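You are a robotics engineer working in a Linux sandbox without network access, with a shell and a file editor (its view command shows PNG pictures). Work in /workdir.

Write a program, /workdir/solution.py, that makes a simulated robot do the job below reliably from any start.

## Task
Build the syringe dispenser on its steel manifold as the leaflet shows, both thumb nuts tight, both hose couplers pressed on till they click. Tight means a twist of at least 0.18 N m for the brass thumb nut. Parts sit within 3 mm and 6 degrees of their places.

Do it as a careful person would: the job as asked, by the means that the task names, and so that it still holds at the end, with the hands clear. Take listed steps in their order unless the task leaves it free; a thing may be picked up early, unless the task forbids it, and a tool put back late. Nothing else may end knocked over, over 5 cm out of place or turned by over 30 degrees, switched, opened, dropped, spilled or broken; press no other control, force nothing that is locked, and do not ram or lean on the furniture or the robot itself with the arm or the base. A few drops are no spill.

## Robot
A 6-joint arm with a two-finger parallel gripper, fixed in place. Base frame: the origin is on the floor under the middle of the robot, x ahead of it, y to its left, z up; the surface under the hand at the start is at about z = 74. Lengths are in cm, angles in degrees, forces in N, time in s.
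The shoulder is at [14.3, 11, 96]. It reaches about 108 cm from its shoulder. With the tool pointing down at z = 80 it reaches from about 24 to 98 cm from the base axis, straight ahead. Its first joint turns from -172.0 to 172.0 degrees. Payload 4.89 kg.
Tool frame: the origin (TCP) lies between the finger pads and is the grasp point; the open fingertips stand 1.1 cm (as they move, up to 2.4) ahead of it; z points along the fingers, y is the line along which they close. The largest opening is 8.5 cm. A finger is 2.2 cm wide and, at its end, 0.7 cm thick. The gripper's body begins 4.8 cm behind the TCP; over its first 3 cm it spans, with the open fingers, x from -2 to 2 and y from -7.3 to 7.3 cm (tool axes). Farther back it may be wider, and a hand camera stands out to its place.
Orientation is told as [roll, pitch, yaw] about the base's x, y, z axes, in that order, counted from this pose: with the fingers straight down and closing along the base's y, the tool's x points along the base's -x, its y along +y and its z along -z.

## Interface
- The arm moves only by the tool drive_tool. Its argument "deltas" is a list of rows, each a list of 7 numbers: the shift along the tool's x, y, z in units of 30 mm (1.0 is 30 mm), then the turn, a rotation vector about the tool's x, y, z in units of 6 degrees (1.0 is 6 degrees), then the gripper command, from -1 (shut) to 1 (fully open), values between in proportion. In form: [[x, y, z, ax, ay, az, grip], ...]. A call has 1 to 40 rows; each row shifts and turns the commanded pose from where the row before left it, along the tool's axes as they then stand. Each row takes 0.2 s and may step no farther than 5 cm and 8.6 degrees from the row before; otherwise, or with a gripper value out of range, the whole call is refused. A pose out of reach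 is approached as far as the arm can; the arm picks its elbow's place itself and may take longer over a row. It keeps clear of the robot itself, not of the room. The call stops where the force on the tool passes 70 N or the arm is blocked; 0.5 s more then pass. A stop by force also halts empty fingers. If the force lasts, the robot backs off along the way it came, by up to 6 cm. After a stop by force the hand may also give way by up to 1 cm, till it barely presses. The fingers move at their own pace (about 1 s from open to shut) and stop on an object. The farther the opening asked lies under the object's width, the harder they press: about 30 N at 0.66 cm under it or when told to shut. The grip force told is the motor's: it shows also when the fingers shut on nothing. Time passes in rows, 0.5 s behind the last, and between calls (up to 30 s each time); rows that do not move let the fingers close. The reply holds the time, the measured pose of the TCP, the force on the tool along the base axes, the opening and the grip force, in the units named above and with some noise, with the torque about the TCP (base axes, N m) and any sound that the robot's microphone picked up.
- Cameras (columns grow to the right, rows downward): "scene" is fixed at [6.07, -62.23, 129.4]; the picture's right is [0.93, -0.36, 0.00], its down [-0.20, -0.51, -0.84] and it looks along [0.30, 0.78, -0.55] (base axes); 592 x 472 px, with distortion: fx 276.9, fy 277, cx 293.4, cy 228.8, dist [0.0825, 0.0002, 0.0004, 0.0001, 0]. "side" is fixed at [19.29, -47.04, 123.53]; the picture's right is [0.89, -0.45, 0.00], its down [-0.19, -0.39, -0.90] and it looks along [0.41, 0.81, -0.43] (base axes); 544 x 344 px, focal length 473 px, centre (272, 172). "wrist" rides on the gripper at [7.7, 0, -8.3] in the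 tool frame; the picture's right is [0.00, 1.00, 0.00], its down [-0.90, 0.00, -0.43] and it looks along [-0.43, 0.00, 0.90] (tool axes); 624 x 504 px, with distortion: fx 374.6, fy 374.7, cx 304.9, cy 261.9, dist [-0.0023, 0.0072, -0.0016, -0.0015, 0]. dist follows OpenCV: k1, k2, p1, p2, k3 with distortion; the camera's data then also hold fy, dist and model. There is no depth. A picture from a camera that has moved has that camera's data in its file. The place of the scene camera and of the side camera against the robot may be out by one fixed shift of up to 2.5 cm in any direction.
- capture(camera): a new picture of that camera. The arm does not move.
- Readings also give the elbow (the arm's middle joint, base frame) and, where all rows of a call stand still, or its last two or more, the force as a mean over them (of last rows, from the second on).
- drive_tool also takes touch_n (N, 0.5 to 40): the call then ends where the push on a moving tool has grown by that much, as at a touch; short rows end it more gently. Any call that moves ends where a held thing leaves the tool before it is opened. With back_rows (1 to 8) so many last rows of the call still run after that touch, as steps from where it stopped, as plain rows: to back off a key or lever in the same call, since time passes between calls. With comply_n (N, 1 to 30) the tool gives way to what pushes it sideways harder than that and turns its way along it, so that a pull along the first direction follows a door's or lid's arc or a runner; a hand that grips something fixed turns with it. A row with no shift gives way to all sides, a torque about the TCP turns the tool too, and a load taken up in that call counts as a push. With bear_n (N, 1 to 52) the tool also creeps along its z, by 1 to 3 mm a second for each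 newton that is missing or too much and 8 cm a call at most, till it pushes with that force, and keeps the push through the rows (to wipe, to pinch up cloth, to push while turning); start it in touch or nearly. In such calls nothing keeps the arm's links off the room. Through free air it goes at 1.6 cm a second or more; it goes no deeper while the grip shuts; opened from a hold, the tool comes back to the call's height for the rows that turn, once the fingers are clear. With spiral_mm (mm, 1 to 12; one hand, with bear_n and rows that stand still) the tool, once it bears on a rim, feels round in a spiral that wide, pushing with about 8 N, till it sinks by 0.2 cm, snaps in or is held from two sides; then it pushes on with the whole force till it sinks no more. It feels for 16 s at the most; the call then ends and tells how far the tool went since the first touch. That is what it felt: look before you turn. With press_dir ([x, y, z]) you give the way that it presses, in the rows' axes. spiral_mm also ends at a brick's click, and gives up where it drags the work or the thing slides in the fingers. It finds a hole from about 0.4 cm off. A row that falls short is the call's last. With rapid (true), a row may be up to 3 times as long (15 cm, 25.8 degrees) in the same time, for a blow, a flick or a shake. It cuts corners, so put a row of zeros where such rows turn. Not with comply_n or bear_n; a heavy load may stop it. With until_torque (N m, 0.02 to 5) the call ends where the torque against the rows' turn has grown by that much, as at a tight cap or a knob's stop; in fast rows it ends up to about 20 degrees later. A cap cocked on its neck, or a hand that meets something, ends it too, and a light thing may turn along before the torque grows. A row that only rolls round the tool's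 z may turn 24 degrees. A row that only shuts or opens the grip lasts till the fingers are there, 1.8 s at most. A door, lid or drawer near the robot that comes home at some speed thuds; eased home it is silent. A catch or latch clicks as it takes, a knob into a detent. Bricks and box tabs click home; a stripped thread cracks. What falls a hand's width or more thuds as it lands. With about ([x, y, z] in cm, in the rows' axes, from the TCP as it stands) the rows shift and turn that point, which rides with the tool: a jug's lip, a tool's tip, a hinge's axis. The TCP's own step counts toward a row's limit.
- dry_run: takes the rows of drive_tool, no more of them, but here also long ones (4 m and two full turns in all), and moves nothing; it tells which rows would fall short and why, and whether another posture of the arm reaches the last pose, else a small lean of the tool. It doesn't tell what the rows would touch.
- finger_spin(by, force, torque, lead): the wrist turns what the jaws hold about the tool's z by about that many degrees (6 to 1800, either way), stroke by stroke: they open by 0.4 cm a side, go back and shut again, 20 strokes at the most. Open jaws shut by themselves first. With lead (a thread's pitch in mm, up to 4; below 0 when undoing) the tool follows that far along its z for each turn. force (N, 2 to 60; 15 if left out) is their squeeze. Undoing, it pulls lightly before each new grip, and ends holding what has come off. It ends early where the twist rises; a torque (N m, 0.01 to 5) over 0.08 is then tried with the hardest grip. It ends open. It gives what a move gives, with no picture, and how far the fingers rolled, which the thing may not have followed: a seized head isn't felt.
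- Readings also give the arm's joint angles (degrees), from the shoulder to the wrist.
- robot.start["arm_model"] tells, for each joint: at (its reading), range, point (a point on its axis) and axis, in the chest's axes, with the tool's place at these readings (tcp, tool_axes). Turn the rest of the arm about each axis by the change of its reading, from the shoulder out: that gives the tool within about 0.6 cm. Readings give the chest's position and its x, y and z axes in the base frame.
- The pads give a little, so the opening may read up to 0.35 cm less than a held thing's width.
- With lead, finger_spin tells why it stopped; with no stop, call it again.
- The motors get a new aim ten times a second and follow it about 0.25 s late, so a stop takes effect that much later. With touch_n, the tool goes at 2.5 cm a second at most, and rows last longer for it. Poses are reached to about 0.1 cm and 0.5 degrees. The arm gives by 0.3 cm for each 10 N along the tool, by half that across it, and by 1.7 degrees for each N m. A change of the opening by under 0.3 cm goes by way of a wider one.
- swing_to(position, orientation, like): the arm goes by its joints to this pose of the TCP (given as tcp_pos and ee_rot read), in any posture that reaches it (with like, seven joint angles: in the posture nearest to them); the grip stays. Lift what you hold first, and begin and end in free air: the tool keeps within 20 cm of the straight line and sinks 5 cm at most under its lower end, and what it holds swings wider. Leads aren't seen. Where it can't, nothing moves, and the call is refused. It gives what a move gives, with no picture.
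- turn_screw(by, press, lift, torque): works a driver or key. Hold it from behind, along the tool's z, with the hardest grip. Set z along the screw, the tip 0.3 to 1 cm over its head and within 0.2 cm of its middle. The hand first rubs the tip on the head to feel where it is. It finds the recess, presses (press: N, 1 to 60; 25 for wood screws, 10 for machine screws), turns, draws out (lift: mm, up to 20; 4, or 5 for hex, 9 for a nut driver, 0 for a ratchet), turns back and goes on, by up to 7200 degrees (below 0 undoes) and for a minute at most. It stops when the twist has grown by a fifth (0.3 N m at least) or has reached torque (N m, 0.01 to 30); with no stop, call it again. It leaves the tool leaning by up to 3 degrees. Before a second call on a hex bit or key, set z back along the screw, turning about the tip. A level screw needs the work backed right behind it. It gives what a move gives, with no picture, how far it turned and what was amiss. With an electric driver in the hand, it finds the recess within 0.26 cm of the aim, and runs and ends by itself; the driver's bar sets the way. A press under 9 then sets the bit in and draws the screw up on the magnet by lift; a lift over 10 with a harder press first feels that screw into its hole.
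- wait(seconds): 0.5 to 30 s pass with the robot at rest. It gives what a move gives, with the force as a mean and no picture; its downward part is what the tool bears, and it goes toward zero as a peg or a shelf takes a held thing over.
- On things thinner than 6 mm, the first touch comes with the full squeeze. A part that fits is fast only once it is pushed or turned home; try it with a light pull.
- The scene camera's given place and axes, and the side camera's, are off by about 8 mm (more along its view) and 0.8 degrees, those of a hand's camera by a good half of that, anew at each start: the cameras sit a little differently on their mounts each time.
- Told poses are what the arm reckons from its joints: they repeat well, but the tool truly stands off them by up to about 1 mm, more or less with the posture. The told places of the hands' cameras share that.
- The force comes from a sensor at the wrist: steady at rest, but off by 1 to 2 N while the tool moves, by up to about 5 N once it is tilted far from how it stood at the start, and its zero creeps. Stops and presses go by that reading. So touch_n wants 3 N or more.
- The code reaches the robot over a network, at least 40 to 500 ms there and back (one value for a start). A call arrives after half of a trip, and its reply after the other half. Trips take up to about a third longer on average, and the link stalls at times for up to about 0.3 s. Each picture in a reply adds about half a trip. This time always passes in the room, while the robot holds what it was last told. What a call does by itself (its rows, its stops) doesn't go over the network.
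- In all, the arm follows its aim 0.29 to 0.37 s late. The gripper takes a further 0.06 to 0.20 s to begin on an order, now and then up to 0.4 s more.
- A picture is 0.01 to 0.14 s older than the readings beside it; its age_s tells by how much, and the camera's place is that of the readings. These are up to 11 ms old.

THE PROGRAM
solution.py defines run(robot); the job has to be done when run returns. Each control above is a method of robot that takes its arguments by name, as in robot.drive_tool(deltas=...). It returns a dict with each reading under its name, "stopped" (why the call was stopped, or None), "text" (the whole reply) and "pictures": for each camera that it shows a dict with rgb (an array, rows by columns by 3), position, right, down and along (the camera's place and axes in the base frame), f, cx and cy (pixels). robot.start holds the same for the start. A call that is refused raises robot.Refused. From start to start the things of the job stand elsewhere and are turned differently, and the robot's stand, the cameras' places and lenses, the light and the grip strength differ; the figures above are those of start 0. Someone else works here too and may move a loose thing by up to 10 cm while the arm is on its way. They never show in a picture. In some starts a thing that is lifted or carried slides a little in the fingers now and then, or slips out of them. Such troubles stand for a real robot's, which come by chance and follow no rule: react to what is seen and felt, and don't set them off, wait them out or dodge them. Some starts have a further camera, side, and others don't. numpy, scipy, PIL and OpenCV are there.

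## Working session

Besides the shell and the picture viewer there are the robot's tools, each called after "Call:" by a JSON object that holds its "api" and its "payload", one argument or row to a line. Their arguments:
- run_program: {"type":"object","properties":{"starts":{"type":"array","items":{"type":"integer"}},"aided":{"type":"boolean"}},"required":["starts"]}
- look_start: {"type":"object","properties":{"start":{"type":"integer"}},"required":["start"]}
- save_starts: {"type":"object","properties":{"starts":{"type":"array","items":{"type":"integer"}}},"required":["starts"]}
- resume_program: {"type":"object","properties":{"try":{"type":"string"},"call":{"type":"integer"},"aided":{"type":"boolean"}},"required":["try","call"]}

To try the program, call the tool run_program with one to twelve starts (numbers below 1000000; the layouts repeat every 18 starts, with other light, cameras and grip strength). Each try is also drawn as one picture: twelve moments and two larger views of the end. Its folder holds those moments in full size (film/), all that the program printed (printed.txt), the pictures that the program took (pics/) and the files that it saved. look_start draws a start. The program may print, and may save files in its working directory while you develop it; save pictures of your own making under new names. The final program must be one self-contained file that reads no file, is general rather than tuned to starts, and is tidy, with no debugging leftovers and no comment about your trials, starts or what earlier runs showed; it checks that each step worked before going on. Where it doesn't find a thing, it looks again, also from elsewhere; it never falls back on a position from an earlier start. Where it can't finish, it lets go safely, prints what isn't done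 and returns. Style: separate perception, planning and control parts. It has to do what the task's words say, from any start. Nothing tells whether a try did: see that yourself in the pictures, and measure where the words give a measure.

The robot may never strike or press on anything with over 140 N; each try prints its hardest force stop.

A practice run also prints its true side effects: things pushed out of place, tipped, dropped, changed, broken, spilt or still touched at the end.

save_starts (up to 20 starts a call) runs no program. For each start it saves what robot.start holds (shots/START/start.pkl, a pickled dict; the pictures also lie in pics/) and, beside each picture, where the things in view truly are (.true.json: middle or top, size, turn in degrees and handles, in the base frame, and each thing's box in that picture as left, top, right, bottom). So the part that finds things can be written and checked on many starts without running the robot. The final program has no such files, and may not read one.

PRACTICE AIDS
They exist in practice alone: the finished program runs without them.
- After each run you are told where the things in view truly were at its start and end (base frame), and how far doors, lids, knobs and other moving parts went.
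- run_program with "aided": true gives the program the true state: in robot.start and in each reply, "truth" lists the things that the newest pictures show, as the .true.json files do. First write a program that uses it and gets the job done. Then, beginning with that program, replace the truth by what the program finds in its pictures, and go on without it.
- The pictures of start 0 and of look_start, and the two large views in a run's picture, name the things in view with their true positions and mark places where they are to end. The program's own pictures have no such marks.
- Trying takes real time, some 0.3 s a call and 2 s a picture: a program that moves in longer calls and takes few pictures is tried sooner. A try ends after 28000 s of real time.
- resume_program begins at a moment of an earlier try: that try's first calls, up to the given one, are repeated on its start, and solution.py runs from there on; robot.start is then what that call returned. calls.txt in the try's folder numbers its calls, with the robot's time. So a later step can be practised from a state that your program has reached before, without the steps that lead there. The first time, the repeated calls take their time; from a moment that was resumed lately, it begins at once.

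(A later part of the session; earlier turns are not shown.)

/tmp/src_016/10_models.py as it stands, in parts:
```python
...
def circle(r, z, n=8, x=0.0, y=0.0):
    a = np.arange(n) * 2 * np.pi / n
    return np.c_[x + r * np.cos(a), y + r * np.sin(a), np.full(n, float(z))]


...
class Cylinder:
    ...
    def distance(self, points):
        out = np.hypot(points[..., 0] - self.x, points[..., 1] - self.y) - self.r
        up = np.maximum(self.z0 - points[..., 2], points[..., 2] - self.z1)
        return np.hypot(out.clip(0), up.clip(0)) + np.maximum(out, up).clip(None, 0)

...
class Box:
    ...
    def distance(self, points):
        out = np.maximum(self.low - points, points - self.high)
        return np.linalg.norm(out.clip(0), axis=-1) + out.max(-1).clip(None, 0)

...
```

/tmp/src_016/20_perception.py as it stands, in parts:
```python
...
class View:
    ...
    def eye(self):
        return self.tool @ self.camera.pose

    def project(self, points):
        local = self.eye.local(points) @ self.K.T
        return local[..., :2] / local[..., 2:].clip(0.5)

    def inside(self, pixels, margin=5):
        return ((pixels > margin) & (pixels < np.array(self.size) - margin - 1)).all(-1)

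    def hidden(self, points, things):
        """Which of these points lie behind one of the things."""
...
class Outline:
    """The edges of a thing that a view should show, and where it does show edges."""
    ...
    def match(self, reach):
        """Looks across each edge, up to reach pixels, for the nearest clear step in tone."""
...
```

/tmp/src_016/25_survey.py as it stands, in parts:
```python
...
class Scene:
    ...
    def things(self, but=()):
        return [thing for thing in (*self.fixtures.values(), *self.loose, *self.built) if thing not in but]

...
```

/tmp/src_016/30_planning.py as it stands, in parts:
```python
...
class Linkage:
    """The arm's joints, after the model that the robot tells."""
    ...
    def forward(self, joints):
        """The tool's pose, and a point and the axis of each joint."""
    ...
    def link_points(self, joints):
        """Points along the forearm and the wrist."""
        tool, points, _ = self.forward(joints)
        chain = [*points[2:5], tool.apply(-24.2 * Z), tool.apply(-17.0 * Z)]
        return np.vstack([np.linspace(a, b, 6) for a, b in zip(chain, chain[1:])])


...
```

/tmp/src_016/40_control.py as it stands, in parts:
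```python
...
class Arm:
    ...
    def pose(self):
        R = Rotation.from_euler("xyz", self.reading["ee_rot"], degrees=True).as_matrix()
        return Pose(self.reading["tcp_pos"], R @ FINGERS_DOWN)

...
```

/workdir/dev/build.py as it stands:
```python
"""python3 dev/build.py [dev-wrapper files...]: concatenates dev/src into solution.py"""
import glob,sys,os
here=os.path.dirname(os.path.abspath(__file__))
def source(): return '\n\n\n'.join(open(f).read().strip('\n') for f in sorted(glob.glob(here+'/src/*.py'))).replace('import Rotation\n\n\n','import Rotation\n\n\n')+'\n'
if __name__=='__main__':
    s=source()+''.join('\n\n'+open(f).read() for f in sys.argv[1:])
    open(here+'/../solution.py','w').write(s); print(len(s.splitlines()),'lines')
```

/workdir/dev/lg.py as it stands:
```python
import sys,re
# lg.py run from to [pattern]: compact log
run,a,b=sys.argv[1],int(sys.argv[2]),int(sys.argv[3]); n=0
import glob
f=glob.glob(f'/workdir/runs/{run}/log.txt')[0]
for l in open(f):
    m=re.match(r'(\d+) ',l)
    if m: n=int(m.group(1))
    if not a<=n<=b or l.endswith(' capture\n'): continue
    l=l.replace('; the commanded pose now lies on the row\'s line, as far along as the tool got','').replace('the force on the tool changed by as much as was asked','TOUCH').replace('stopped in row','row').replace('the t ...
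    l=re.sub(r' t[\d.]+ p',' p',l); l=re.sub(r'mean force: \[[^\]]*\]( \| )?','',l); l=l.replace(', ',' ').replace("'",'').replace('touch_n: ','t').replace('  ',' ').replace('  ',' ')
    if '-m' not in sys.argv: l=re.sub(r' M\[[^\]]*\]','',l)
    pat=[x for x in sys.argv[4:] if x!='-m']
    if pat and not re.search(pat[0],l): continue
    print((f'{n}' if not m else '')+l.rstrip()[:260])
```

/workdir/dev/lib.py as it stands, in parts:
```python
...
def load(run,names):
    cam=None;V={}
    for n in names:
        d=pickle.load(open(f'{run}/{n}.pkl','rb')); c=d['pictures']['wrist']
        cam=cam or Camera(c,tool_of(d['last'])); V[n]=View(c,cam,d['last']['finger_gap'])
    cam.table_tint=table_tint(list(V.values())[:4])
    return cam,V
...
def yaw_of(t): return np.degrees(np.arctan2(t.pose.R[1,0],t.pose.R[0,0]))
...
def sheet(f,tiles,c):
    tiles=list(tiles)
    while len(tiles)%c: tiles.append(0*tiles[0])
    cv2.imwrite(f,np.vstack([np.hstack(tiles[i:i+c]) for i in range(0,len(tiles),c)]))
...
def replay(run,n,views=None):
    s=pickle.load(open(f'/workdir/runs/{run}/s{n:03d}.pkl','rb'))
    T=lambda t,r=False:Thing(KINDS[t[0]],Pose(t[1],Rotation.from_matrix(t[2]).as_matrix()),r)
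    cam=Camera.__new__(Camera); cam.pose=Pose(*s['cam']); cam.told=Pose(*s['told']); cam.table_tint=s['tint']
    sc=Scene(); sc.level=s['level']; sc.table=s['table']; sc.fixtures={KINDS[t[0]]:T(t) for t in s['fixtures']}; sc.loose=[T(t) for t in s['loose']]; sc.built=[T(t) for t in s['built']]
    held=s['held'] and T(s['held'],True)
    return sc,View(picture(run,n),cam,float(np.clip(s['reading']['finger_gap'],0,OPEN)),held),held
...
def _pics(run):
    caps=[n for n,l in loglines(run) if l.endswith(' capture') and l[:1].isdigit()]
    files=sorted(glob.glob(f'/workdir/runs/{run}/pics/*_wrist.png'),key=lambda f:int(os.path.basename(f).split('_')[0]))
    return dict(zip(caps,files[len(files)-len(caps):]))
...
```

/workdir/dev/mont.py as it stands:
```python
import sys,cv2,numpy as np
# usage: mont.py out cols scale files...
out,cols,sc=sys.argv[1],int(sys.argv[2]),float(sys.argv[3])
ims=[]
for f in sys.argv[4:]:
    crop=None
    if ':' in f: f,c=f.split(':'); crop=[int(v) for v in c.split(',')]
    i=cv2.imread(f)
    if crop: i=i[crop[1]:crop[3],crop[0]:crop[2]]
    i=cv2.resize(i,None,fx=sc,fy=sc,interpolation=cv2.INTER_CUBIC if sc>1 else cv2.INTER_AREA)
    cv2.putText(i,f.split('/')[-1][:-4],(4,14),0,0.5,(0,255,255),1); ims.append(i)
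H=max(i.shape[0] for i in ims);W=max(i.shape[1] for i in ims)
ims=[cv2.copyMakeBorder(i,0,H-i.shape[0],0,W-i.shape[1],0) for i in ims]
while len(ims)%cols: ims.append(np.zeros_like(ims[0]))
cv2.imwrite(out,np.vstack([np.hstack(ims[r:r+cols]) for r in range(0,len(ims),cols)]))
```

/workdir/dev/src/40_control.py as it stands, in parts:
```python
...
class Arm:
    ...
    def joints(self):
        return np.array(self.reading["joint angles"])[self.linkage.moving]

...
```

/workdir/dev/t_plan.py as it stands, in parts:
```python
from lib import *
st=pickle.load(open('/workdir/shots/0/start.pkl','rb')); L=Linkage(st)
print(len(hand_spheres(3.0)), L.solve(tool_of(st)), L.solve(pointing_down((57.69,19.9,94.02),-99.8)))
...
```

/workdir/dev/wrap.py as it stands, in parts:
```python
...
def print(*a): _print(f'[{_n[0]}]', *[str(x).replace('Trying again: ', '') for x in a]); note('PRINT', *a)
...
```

```bash
cd /workdir/dev && for s in 1010 1011 1012 1014 1015 1016 1018 1019 1023 1025; do echo == $s; python3 - <<E
import re
L=open('/workdir/runs/016_start$s/log.txt').read().split('\n'); n=0; cur=None
for l in L:
    m=re.match(r'(\d+) ',l)
    if m: n=int(m.group(1))
    if l.startswith('   # DRILL'):
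        cur=re.sub(r'\s+',' ',l[11:]).replace('manifold frame','M'); cur=re.sub(r'(\.\d)\d',r'\1',cur); acts=[]; n0=n
    elif cur:
        if '# examined' in l and not any(a.startswith('ax') for a in acts): acts.append('ax'+re.sub(r'(\.\d)\d',r'\1',re.sub(r'\s+',' ',l[14:])))
        elif '# PUT DOWN' in l: acts.append('P')
        elif '# GRASP' in l: acts.append('G'+l.split()[3])
        elif 'PRINT Trying' in l and 'DRILL' not in l: acts.append('!')
        elif 'TRUE seat' in l or '# confirm' in l or 'LOST' in l:
            print(n0,cur,' '.join(acts),'LOST' if 'LOST' in l else 'ok'); cur=None
E
done
```

```text
== 1010
41 blue coupler at [69.0 24.0 14.4 ] M [-3.6 -2.2 14.5] ax[57.7 26.2 74.8] [ 0.9 -0.2 0.0] G0 P G55 P G0 ok
166 seal ring at [66.9 20.6 7.9 ] M [-0.2 -4.4 8. ] G0 ok
401 spacer sleeve at [72.5 34.9 11.9 ] M [-14.4 1.1 12. ] G0 ok
492 thumb nut at [80.8 15.6 7.9 ] M [4.6 9.6 8. ] G0 ok
573 plunger at [72.4 8.8 12.8] M [11.5 1.3 12.9] G0 ok
813 drive bar at [57.1 4.2 4.0] M [ 16.2 -13.8 4.1] G0 ! ! P G0 ! ! P G0 ! ! LOST
== 1011
68 red coupler at [65.4 19.4 4.1] M [-0.3 7.8 4.2 ] ax[75.0 19.2 74.7] [-1. 0.0 0.0] G0 ! G0 P G55 P G0 ok
222 seal ring at [59.2 29.5 12.9] M [-9.8 0.7 13. ] G0 ok
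404 spacer sleeve at [63.5 35.2 9.1] M [-15.8 4.3 9.2 ] G0 ok
496 thumb nut at [63.7 18.2 11.9] M [ 1.0 6.2 12. ] G0 ok
621 plunger at [65.6 6.3 5.2] M [12.7 9.3 5.3] G0 ok
718 drive bar at [58.1 16.9 15.1 ] M [ 2.9 0.8 15.1] ! ! ! ! ! ! LOST
== 1012
96 seal ring at [54.4 4.8 3.9] M [ -2.8 -14.8 4. ] G0 ok
308 barrel at [70.9 13.8 11.9] M [-5.7 3.8 12. ] ax[72.5 16.1 74.8] [-0.9 -0.3 0.0] G0 P G0 P G47 P G0 ok
455 clamp plate at [ 64.7 -10.6 4.2] M [ 15.0 -10.5 4.3] G0 ! ax[ 66.1 -11.0 74.7] [0. 0. 1.] G0 ! ! G0 ! G0 ! G0 ! LOST
671 plunger at [74.5 -0.5 12.8] M [ 9.0 2.2 12.9] G0 ok
938 drive bar at [65.5 -2.4 10.3] M [ 7.6 -6.8 10.4] G0 ! G0 ! G0 ! G0 ! G0 ! G0 ! LOST
== 1014
70 red coupler at [58. 19.6 7.9] M [ -6. -10.9 8. ] G0 ok
247 barrel at [64.8 17.3 8.8] M [-3.8 -4.0 8.9 ] G0 ok
383 spacer sleeve at [74.3 28.2 7.1] M [-15.2 5.1 7.2 ] ax[74.4 25.5 74.7] [0.0 1. 0. ] G47 P G0 ok
497 thumb nut at [54.7 31.6 3.9] M [-17.7 -14.5 4. ] G0 ok
596 plunger at [ 76.1 -10.2 5.9] M [23.1 8.4 5.9] G0 ok
== 1015
71 red coupler at [70.3 40.7 3.8] M [-11.4 -8.8 4. ] ax[70.5 40.0 74.6] [ 0.0 -1. -0.0] G0 P G55 P G0 ok
192 seal ring at [65.3 20.9 9.8] M [ 8.2 -4.0 10. ] G0 ok
396 barrel at [67.5 41.0 3.8] M [-10.4 -11.3 4. ] G0 ok
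448 spacer sleeve at [77.8 34.0 14.3] M [-9. 1. 14.5] ax[83.8 35.3 74.6] [0.3 0.9 0.0] G0 P G10 ok
556 clamp plate at [64.0 5.3 13.3 ] M [22.7 2.2 13.4] G0 ! G0 ! G0 ! G0 ! G0 ! G0 ! LOST
793 plunger at [77.2 2.0 4.8] M [19.5 15.3 4.9] ax[77.5 1.1 74.6 ] [-0.4 0.9 0.1] G40 ok
850 drive bar at [68.4 19.3 15.0] M [ 8.4 -0.2 15.2 ] ! ! ! ! ! ! LOST
== 1016
41 blue coupler at [73.2 22.9 8.7] M [0.1 1.5 8.9 ] G0 ok
130 seal ring at [70.3 27.5 9.0] M [-2.6 6.2 9.2 ] G0 ok
376 barrel at [68.8 42.3 3.8] M [-4.0 21. 4. ] ax[62.5 31.9 74.8 ] [-0.0 -1. -0.0] G0 P G47 P G0 ok
523 spacer sleeve at [71.1 38.2 3.8] M [-1.7 16.9 4. ] G10 ok
== 1018
41 blue coupler at [83.8 27.4 3.9] M [-3.1 12.5 4. ] G0 ok
195 seal ring at [72.1 22.5 9.1] M [-0.1 0.1 9.2 ] G0 ! G0 ! G0 ! G0 ! G0 ! G0 ! LOST
366 barrel at [82.7 33.4 3.9] M [-9.2 12.5 4. ] G0 ok
480 spacer sleeve at [81.4 32.6 3.9] M [-8.6 11.0 4. ] ax[81.2 31.2 75.8 ] [ 0.2 0.9 -0.3] G0 P G47 P G0 ok
589 thumb nut at [75.4 30.1 12.9] M [-7.1 4.5 13. ] G0 ok
720 plunger at [77.6 14.1 12.8] M [ 9.0 4.2 12.9] G0 ok
== 1019
97 seal ring at [71.8 32.9 6.1] M [-21.7 17.2 6.2 ] G0 ok
280 barrel at [61.4 5.2 11.9] M [ 2.5 0.1 12. ] ! ! ! ! ! ! LOST
433 spacer sleeve at [59.1 16.5 14.4] M [-9. 1. 14.5] G0 ok
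548 thumb nut at [54.2 10.5 10.9] M [-4.3 -5.4 11. ] G0 ok
672 plunger at [62.9 0.6 12.9] M [ 7.2 0.5 12.9] G0 ok
== 1023
41 blue coupler at [56.8 26.2 3.9] M [-13.2 -12.2 4. ] G0 ok
173 seal ring at [64.2 22.3 6.9] M [-8.1 -5.7 7. ] ax[62.5 24.3 74.9] [-0.6 0.7 -0.0] G55 P G0 ok
316 barrel at [80.3 25. 3.9] M [-8.1 10.6 4. ] G0 ok
425 spacer sleeve at [73.5 31.2 9.1] M [-15.3 5.0 9.2 ] ax[75.0 26.7 74.7] [-0.1 0.9 0. ] G0 P G0 ok
535 clamp plate at [ 68.3 -10.0 4.3] M [24.5 -6.8 4.3] G0 ok
586 thumb nut at [67.6 19.9 12.9] M [-5.1 -2.7 13. ] G0 ok
851 plunger at [77.8 -9.2 5.9] M [25.2 2.5 5.9] ax[76.5 2.0 74.6] [ 0.0 -0.9 0.1 ] G47 ok
== 1025
41 blue coupler at [65.8 39.1 8.8] M [-9.2 -3.4 8.9 ] G0 ok
152 seal ring at [60.6 36.7 3.9] M [-6.7 -8.6 4.0] G0 ! G0 ok
312 barrel at [78.8 30.0 6.0] M [-0.5 9.8 6.1 ] G0 ok
406 spacer sleeve at [70.7 41.5 13.9] M [-11.7 1.2 14. ] ax[66.8 42. 74.8] [-1. -0.1 -0. ] G0 ! G0 ! G0 ! G0 ! G0 ! G0 ! LOST
859 plunger at [73.3 16.9 11.9] M [12.7 4.7 11.9] ! ! ! ! ! ! LOST
```

```bash
cd /workdir/runs && grep -l "leant" 01[56]_*/log.txt; grep -c "leant" 016_start1018/log.txt; ls 016_start1018/film; cd ../dev; python3 - <<'E'
from lib import *
sc,v,h=replay('016_start1018',643)
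st=pickle.load(open('/workdir/shots/0/start.pkl','rb')); L=Linkage(st)
s=pickle.load(open('/workdir/runs/016_start1018/s643.pkl','rb')); r=s['reading']; print({k:r[k] for k in r if k not in('truth','text')})
for t in sc.things(): print(t.kind.name,t.pose.p,round(yaw_of(t)))
j=np.array(r['joint angles'])[L.moving]; print(L.forward(j)[0].p); P=L.link_points(j); print(L.forward(j)[1])
for t in sc.things():
    d=t.distance(P).min()
    if d<12: print(t.kind.name,d,P[t.distance(P).argmin()])
E
python3 mont.py /tmp/a.png 2 1 ../runs/016_start1018/v638.jpg ../runs/016_start1018/v643.jpg
```

```text
016_start1018/log.txt
3
00_0s.png
01_56s.png
02_117s.png
03_206s.png
04_325s.png
05_526s.png
06_815s.png
07_1006s.png
08_1244s.png
09_1588s.png
10_1976s.png
11_2343s.png
{'stopped': None, 'clock': 1440.1, 'tcp_pos': [86.33, 37.82, 77.48], 'ee_rot': [-0.3, -40.6, 50.2], 'force': [1.2, -5.1, -0.7], 'mean force': [1.21, -5.05, -0.67], 'moment': [0.63, -0.02, 0.36], 'finger_gap': 2.56, 'grasp_force': 26.2, 'joint angles': [9.8, 60.0, 0.0, 73.4, 166.7, 65.3, -32.8], 'elbow': [42.11, 7.01, 117.19], "joints allow a turn about the tool's z of": [200.0, -140.0], 'the forearm leant on something, up to 32 N': '', 'chest position': [-0.08, -0.01, 96.0], 'chest axes': [[1.0, 0.0, 0.0011], [0.0, 1.0, 0.0001], [-0.0011, -0.0001, 1.0]], 'hardest press of base, trunk or arm so far': '32 N'}
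leaflet [98.44 29.81 74.3 ] -79
manifold [72.   22.35 73.92] -81
peg board [82.38 48.95 73.92] 90
rest [73.68 -6.78 73.92] 106
plunger rack [86.14 -6.09 73.92] 89
drive bar [70.38 -7.82 75.52] 106
barrel [85.99 59.25 73.92] 0
plunger [ 85.97 -12.93  74.42] 0
plunger [86.16 -3.73 74.42] 0
plunger [86.07 -8.34 74.42] 0
plunger [86.26  0.85 74.42] 0
seal ring [69.87 23.22 76.52] 0
blue coupler [69.25 25.54 76.52] -81
red coupler [70.42 18.44 76.52] -81
seal ring [72.11 27.84 76.52] -81
seal ring [72.7  24.29 76.52] -81
seal ring [73.29 20.73 76.52] -81
barrel [72.11 27.84 77.52] -81
barrel [72.7  24.29 77.52] -81
barrel [73.29 20.73 77.52] -81
spacer sleeve [71.52 31.39 76.52] -81
spacer sleeve [74.46 13.63 76.52] -81
clamp plate [72.99 22.51 83.12] -81
thumb nut [71.52 31.39 83.72] -81
[86.46 37.78 77.42]
[[  5.99   0.01  95.99]
 [  3.64  13.61  95.99]
 [ 42.14   6.96 117.24]
 [ 70.21  11.82  90.31]
 [ 68.04  24.33  90.31]
 [ 80.48  30.72  88.2 ]]
manifold 6.7776765721950225 [70.21 11.82 90.31]
blue coupler 10.68462242542731 [68.04 24.33 90.31]
red coupler 10.692537210506101 [68.91 19.33 90.31]
barrel 8.010364116240956 [68.04 24.33 90.31]
barrel 7.613642409776703 [68.04 24.33 90.31]
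barrel 7.583598898306426 [68.91 19.33 90.31]
spacer sleeve 10.080234615245725 [68.04 24.33 90.31]
spacer sleeve 8.141375495427416 [70.21 11.82 90.31]
clamp plate 7.195204145439701 [70.21 11.82 90.31]
thumb nut 8.369111263072362 [68.04 24.33 90.31]
```

View /tmp/a.png

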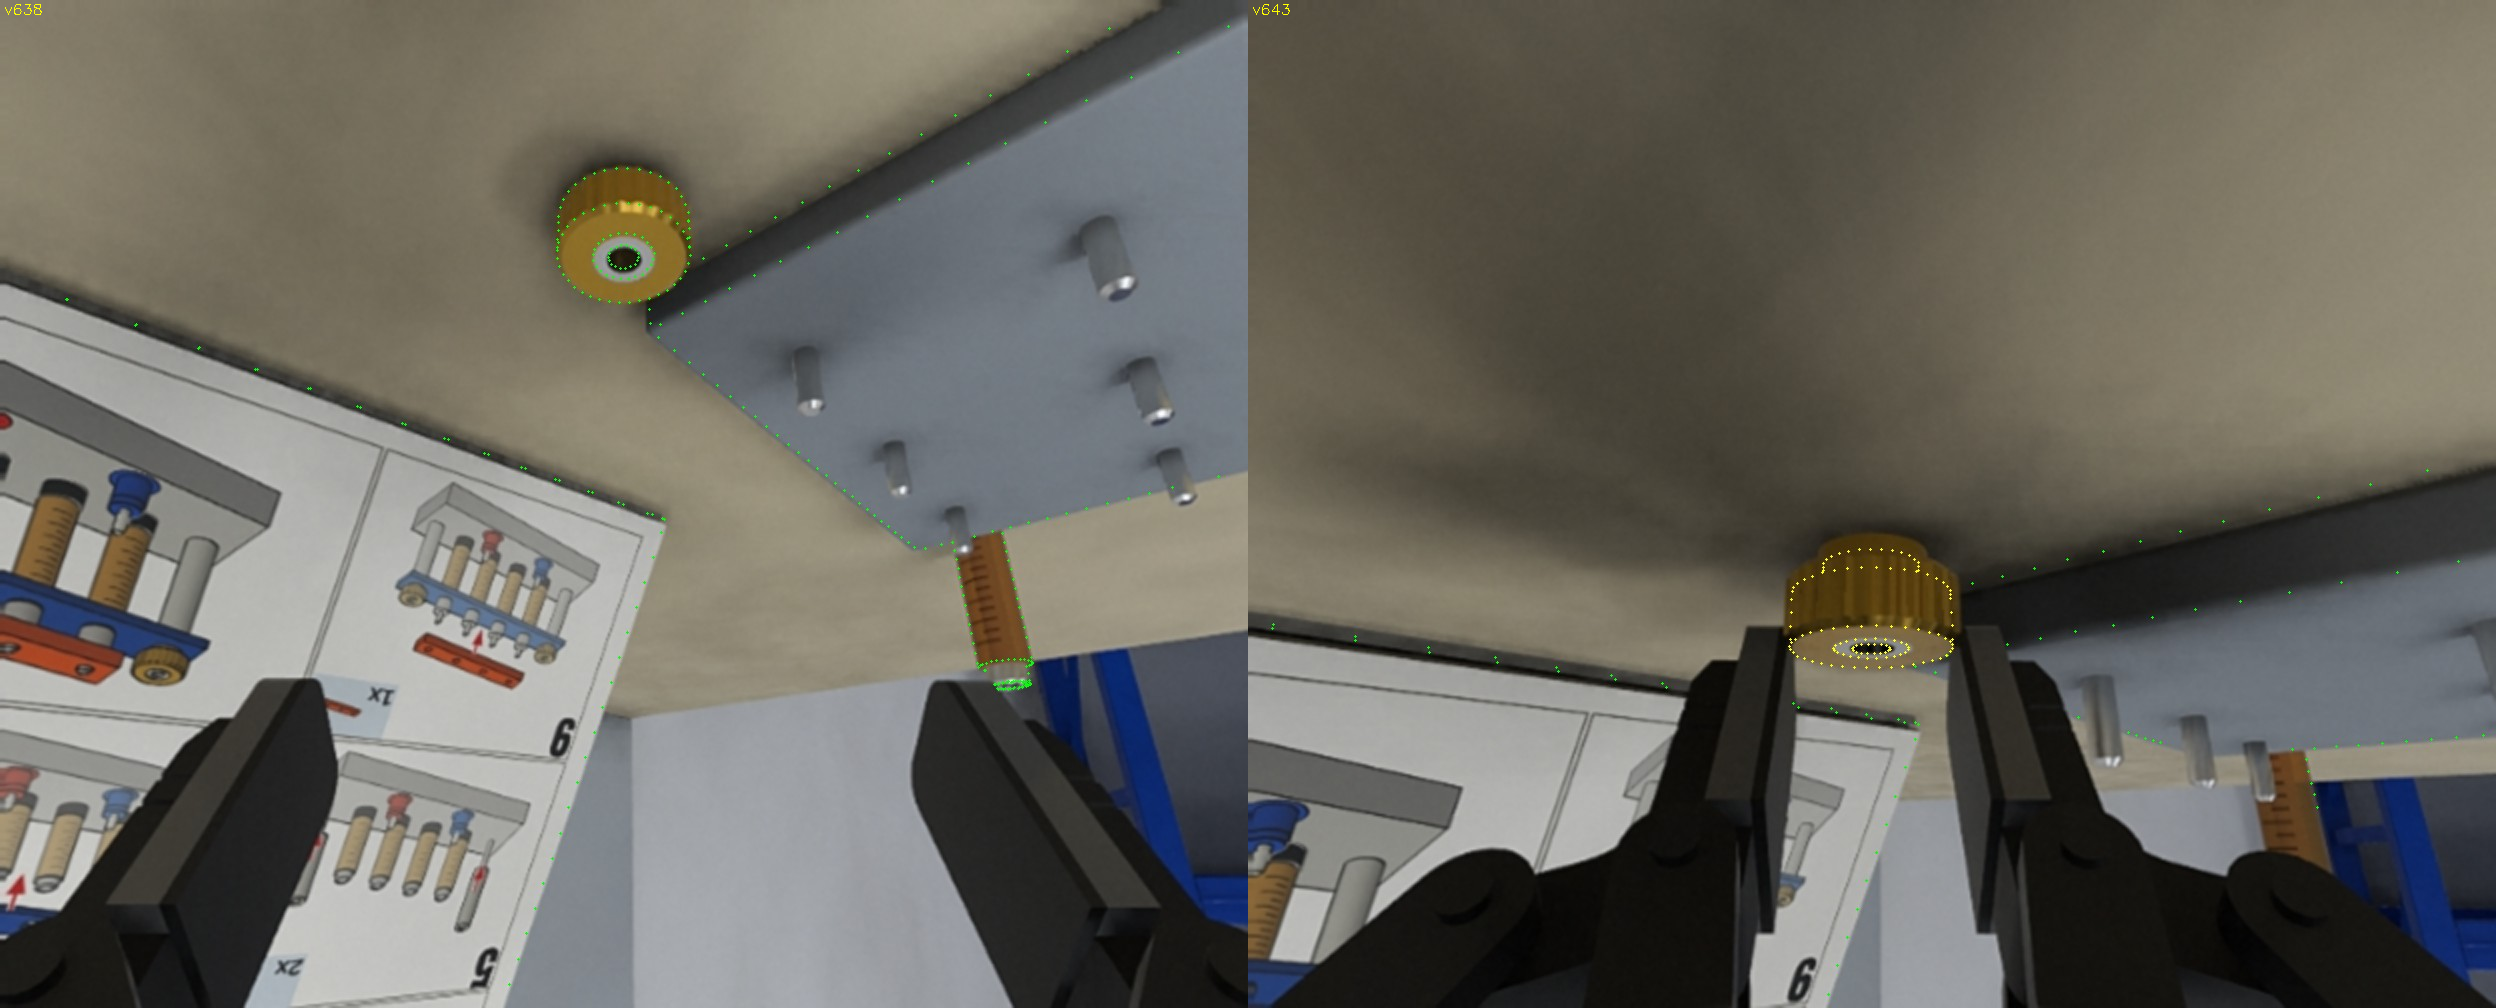

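```bash
cd /workdir/dev && cat > crop.py <<'E'
"""crop.py out run:call:x,y,z ...  : crops of the two views after that call that best show a point"""
from lib import *
tiles=[]
for a in sys.argv[2:]:
    run,n,p=a.split(':'); n=int(n); p=np.array(eval(p),float); run=run if '_' in run else '016_start'+run
    caps=[m for m in _pics(run) if m>n][:13]; V=[]
    for m in caps:
        sc,v,h=replay(run,m); q=v.project(p)
        if v.inside(q,60) and not v.hidden(p[None],v.riders)[0]: V.append((np.linalg.norm(v.eye.p-p),m,v,sc))
    V.sort(key=lambda x:x[0])
    for d,m,v,sc in V[:2]:
        q=v.project(p); r=int(v.K[0,0]*12/d); im=cv2.getRectSubPix(v.rgb[...,::-1].copy(),(2*r,2*r),tuple(map(float,q))); k=450/(2*r); im=cv2.resize(im,(450,450),interpolation=cv2.INTER_CUBIC)
        T=sc.things()
        for t in sc.loose:
            for u in (Outline(v,t,T).pixels-q)*k+225: cv2.circle(im,(int(u[0]),int(u[1])),1,(0,255,0),-1)
        cv2.putText(im,f'{run[-4:]} {m}',(3,15),0,.5,(0,0,255),1); tiles.append(im)
sheet(sys.argv[1],tiles,4)
E
sed -i 's/^from lib import \*$/from lib import *\nfrom lib import _pics/' crop.py
python3 crop.py /tmp/a.png 1011:721:46.3,14.7,75.1 1012:483:66.1,-11,74.3 1012:966:65.4,-3.2,74.5 1015:583:62.7,2.5,76.2 1015:853:66.8,17.5,77.1 1016:665:68.8,3.8,75.8
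```

```text
(no output)
```

View /tmp/a.png

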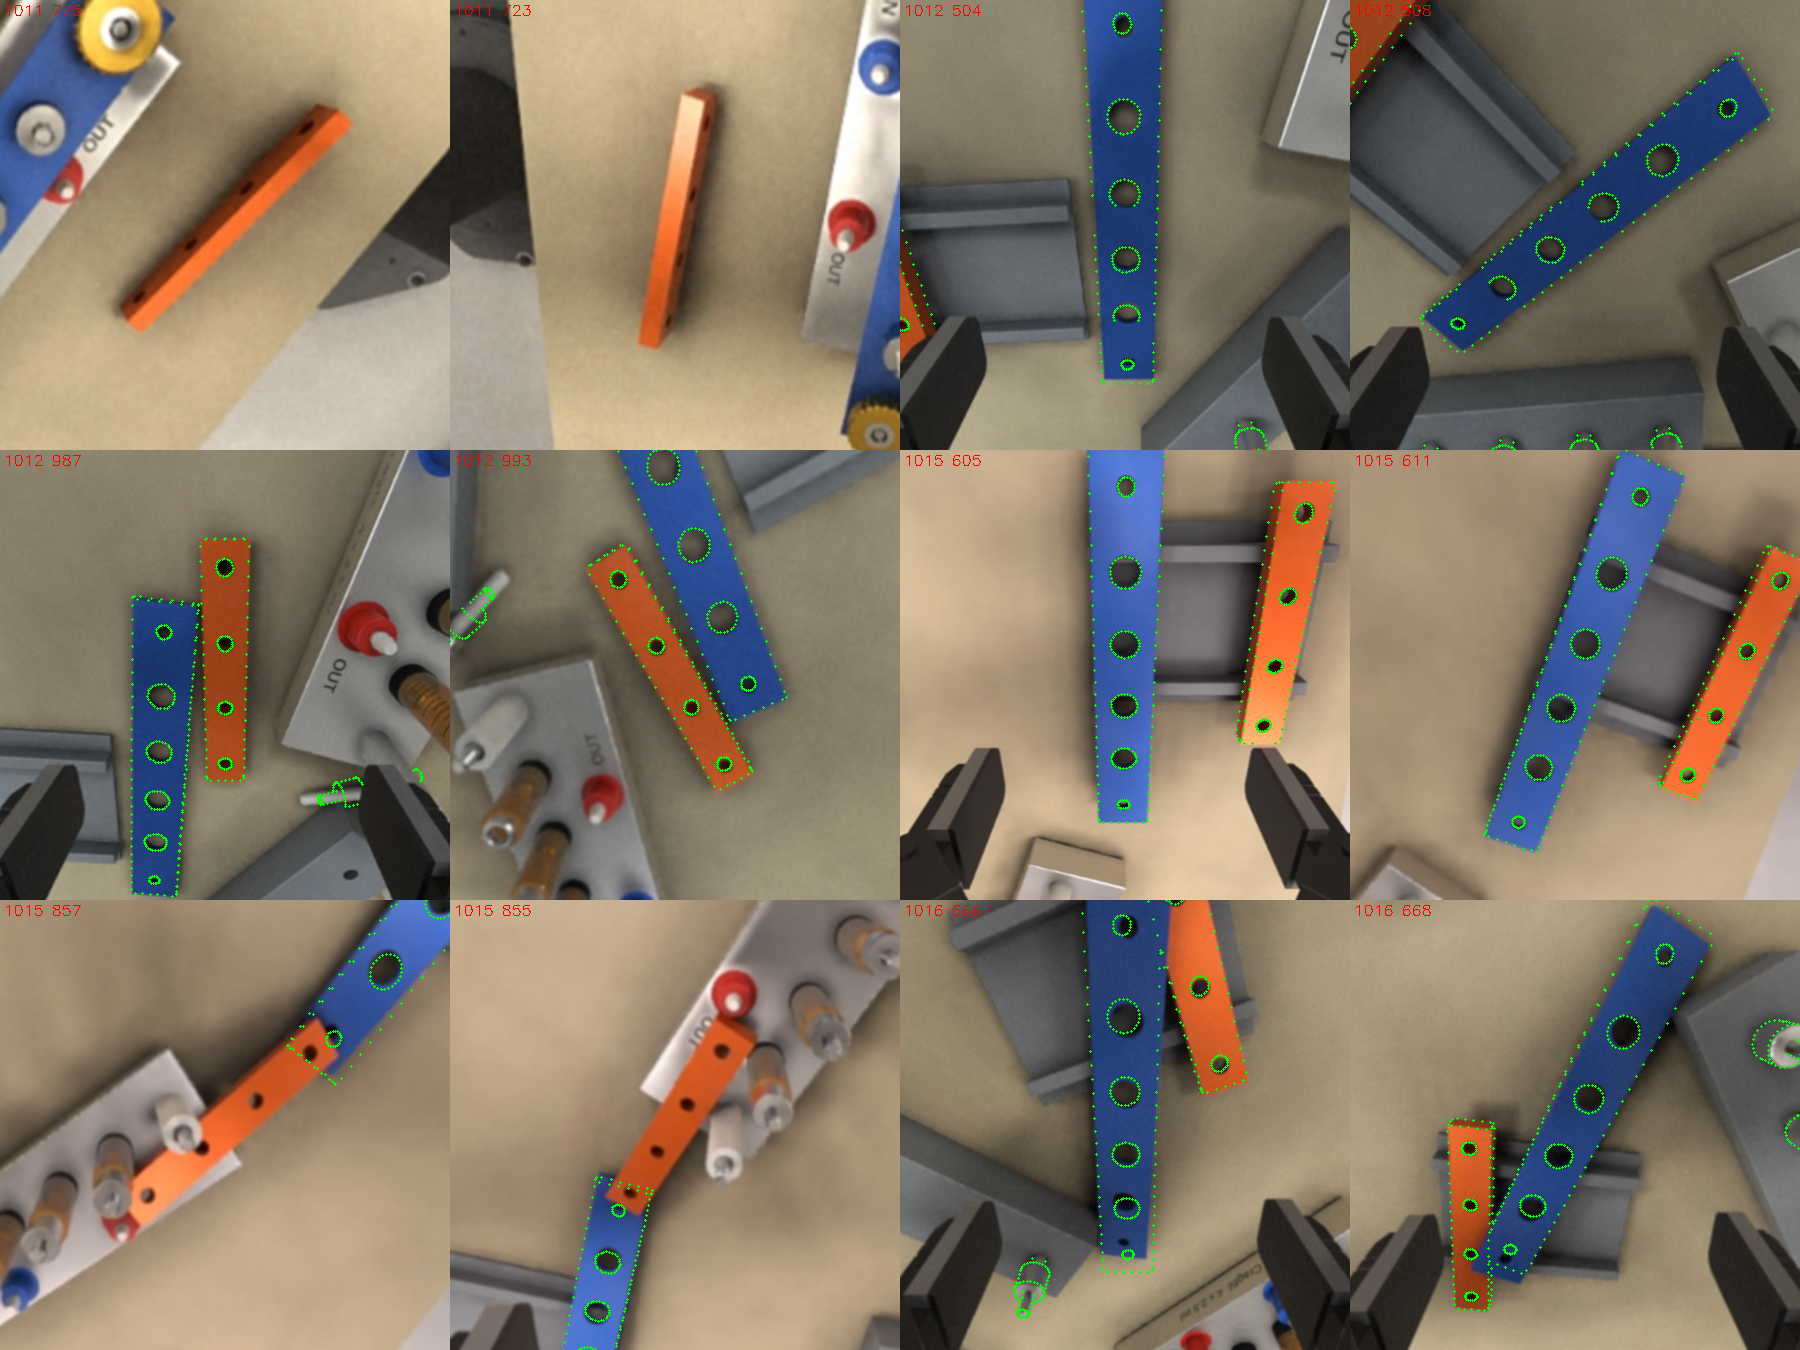

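```bash
cd /workdir/dev && python3 crop.py /tmp/a.png 1014:640:72.6,-13.1,74.7 1012:738:76.3,-4.5,74.7 1010:663:73.5,9,76.7 1025:862:72.1,18.7,76.7 1019:283:58.1,6.3,78.9 1018:198:69.9,23.2,77.1 1025:428:66.8,42,74.8; python3 lg.py 016_start1023 586 640 'DRILL|PRINT|survey|thud' | cut -c1-250; python3 lg.py 016_start1014 596 850 'PICK|GRASP|EXAM|examined|refind|PRINT' | cut -c1-200 | head -30
```

```text
586 # DRILL thumb nut at [67.69 19.9 12.95] manifold frame [-5.13 -2.73 13. ]
588 1r [0. 0. 0.] g0.0 p[69.18 22.07 89.94] e[-0.1 -0.1 -80.8] F[1.2 -0.9 0.6] g0.0/31.2 heard: thud thud
588 # PRINT Trying again: DRILL nut.
609 # survey {plate: 0 bar: 1 sleeve: 0 barrel: 0 nut: 1 coupler: 0 ring: 0 plunger: 4} [leaflet manifold peg board rest plunger rack] []
634 # PRINT Trying again: no thumb nut was found.
598 # PRINT Trying again: DRILL plunger.
619 # PICK plunger [ 76.8 -20.36 74.44] [0. 0. 1.]
622 # GRASP lean 0 gap 3.0 room 1.47
641 # PICK plunger [ 73.98 -16.14 74.17] [-0.42 0.9 0.11]
641 # EXAMINE
647 # refind [(np.float64(1.85) [-0.4 0.9 0.1]) (np.float64(1.84) [-0.4 0.9 0.1]) (np.float64(1.05) [-0.5 0.9 0.1]) (np.float64(1.0) [-0.4 0.9 0.1])] []
647 # examined [ 72.62 -13.06 74.69] [-0.42 0.9 0.12]
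647 # PICK plunger [ 74.03 -16.07 74.3 ] [-0.42 0.9 0.12]
648 # GRASP lean 0 gap 3.0 room -0.26
648 # PRINT Trying again: there is no room to take the plunger.
669 # PICK plunger [ 74.52 -17.3 73.92] [-0.42 0.9 0.14]
669 # EXAMINE
675 # refind [(np.float64(1.83) [-0.4 0.9 0.1]) (np.float64(1.75) [-0.4 0.9 0.1]) (np.float64(1.17) [-0.4 0.9 0.1]) (np.float64(1.05) [-0.4 0.9 0.0])] []
675 # examined [ 72.65 -13.05 74.67] [-0.42 0.9 0.11]
675 # PICK plunger [ 74.06 -16.06 74.3 ] [-0.42 0.9 0.11]
676 # GRASP lean 0 gap 3.0 room -0.23
676 # PRINT Trying again: there is no room to take the plunger.
697 # PICK plunger [ 74.02 -16.12 74.21] [-0.42 0.9 0.09]
697 # EXAMINE
703 # refind [(np.float64(1.8) [-0.4 0.9 0.1]) (np.float64(1.05) [-0.4 0.9 0.1]) (np.float64(1.05) [-0.4 0.9 0.1]) (np.float64(0.99) [-0.5 0.9 0.1])] []
703 # examined [ 72.64 -13.07 74.71] [-0.42 0.9 0.1 ]
703 # PICK plunger [ 74.05 -16.08 74.37] [-0.42 0.9 0.1 ]
704 # GRASP lean 0 gap 3.0 room -0.54
704 # PRINT Trying again: there is no room to take the plunger.
725 # PICK plunger [ 71.27 -10.01 74.41] [ 0.4 -0.92 0.01]
725 # EXAMINE
731 # refind [(np.float64(1.08) [-0.4 0.9 0.1]) (np.float64(1.08) [-0.4 0.9 0.1]) (np.float64(1.05) [0.4 -0.9 -0.1]) (np.float64(0.99) [-0.5 0.9 0.1])] []
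731 # PRINT Trying again: the plunger is not where it was.
752 # PICK plunger [ 73.93 -16.1 74.1 ] [-0.4 0.9 0.15]
752 # EXAMINE
```

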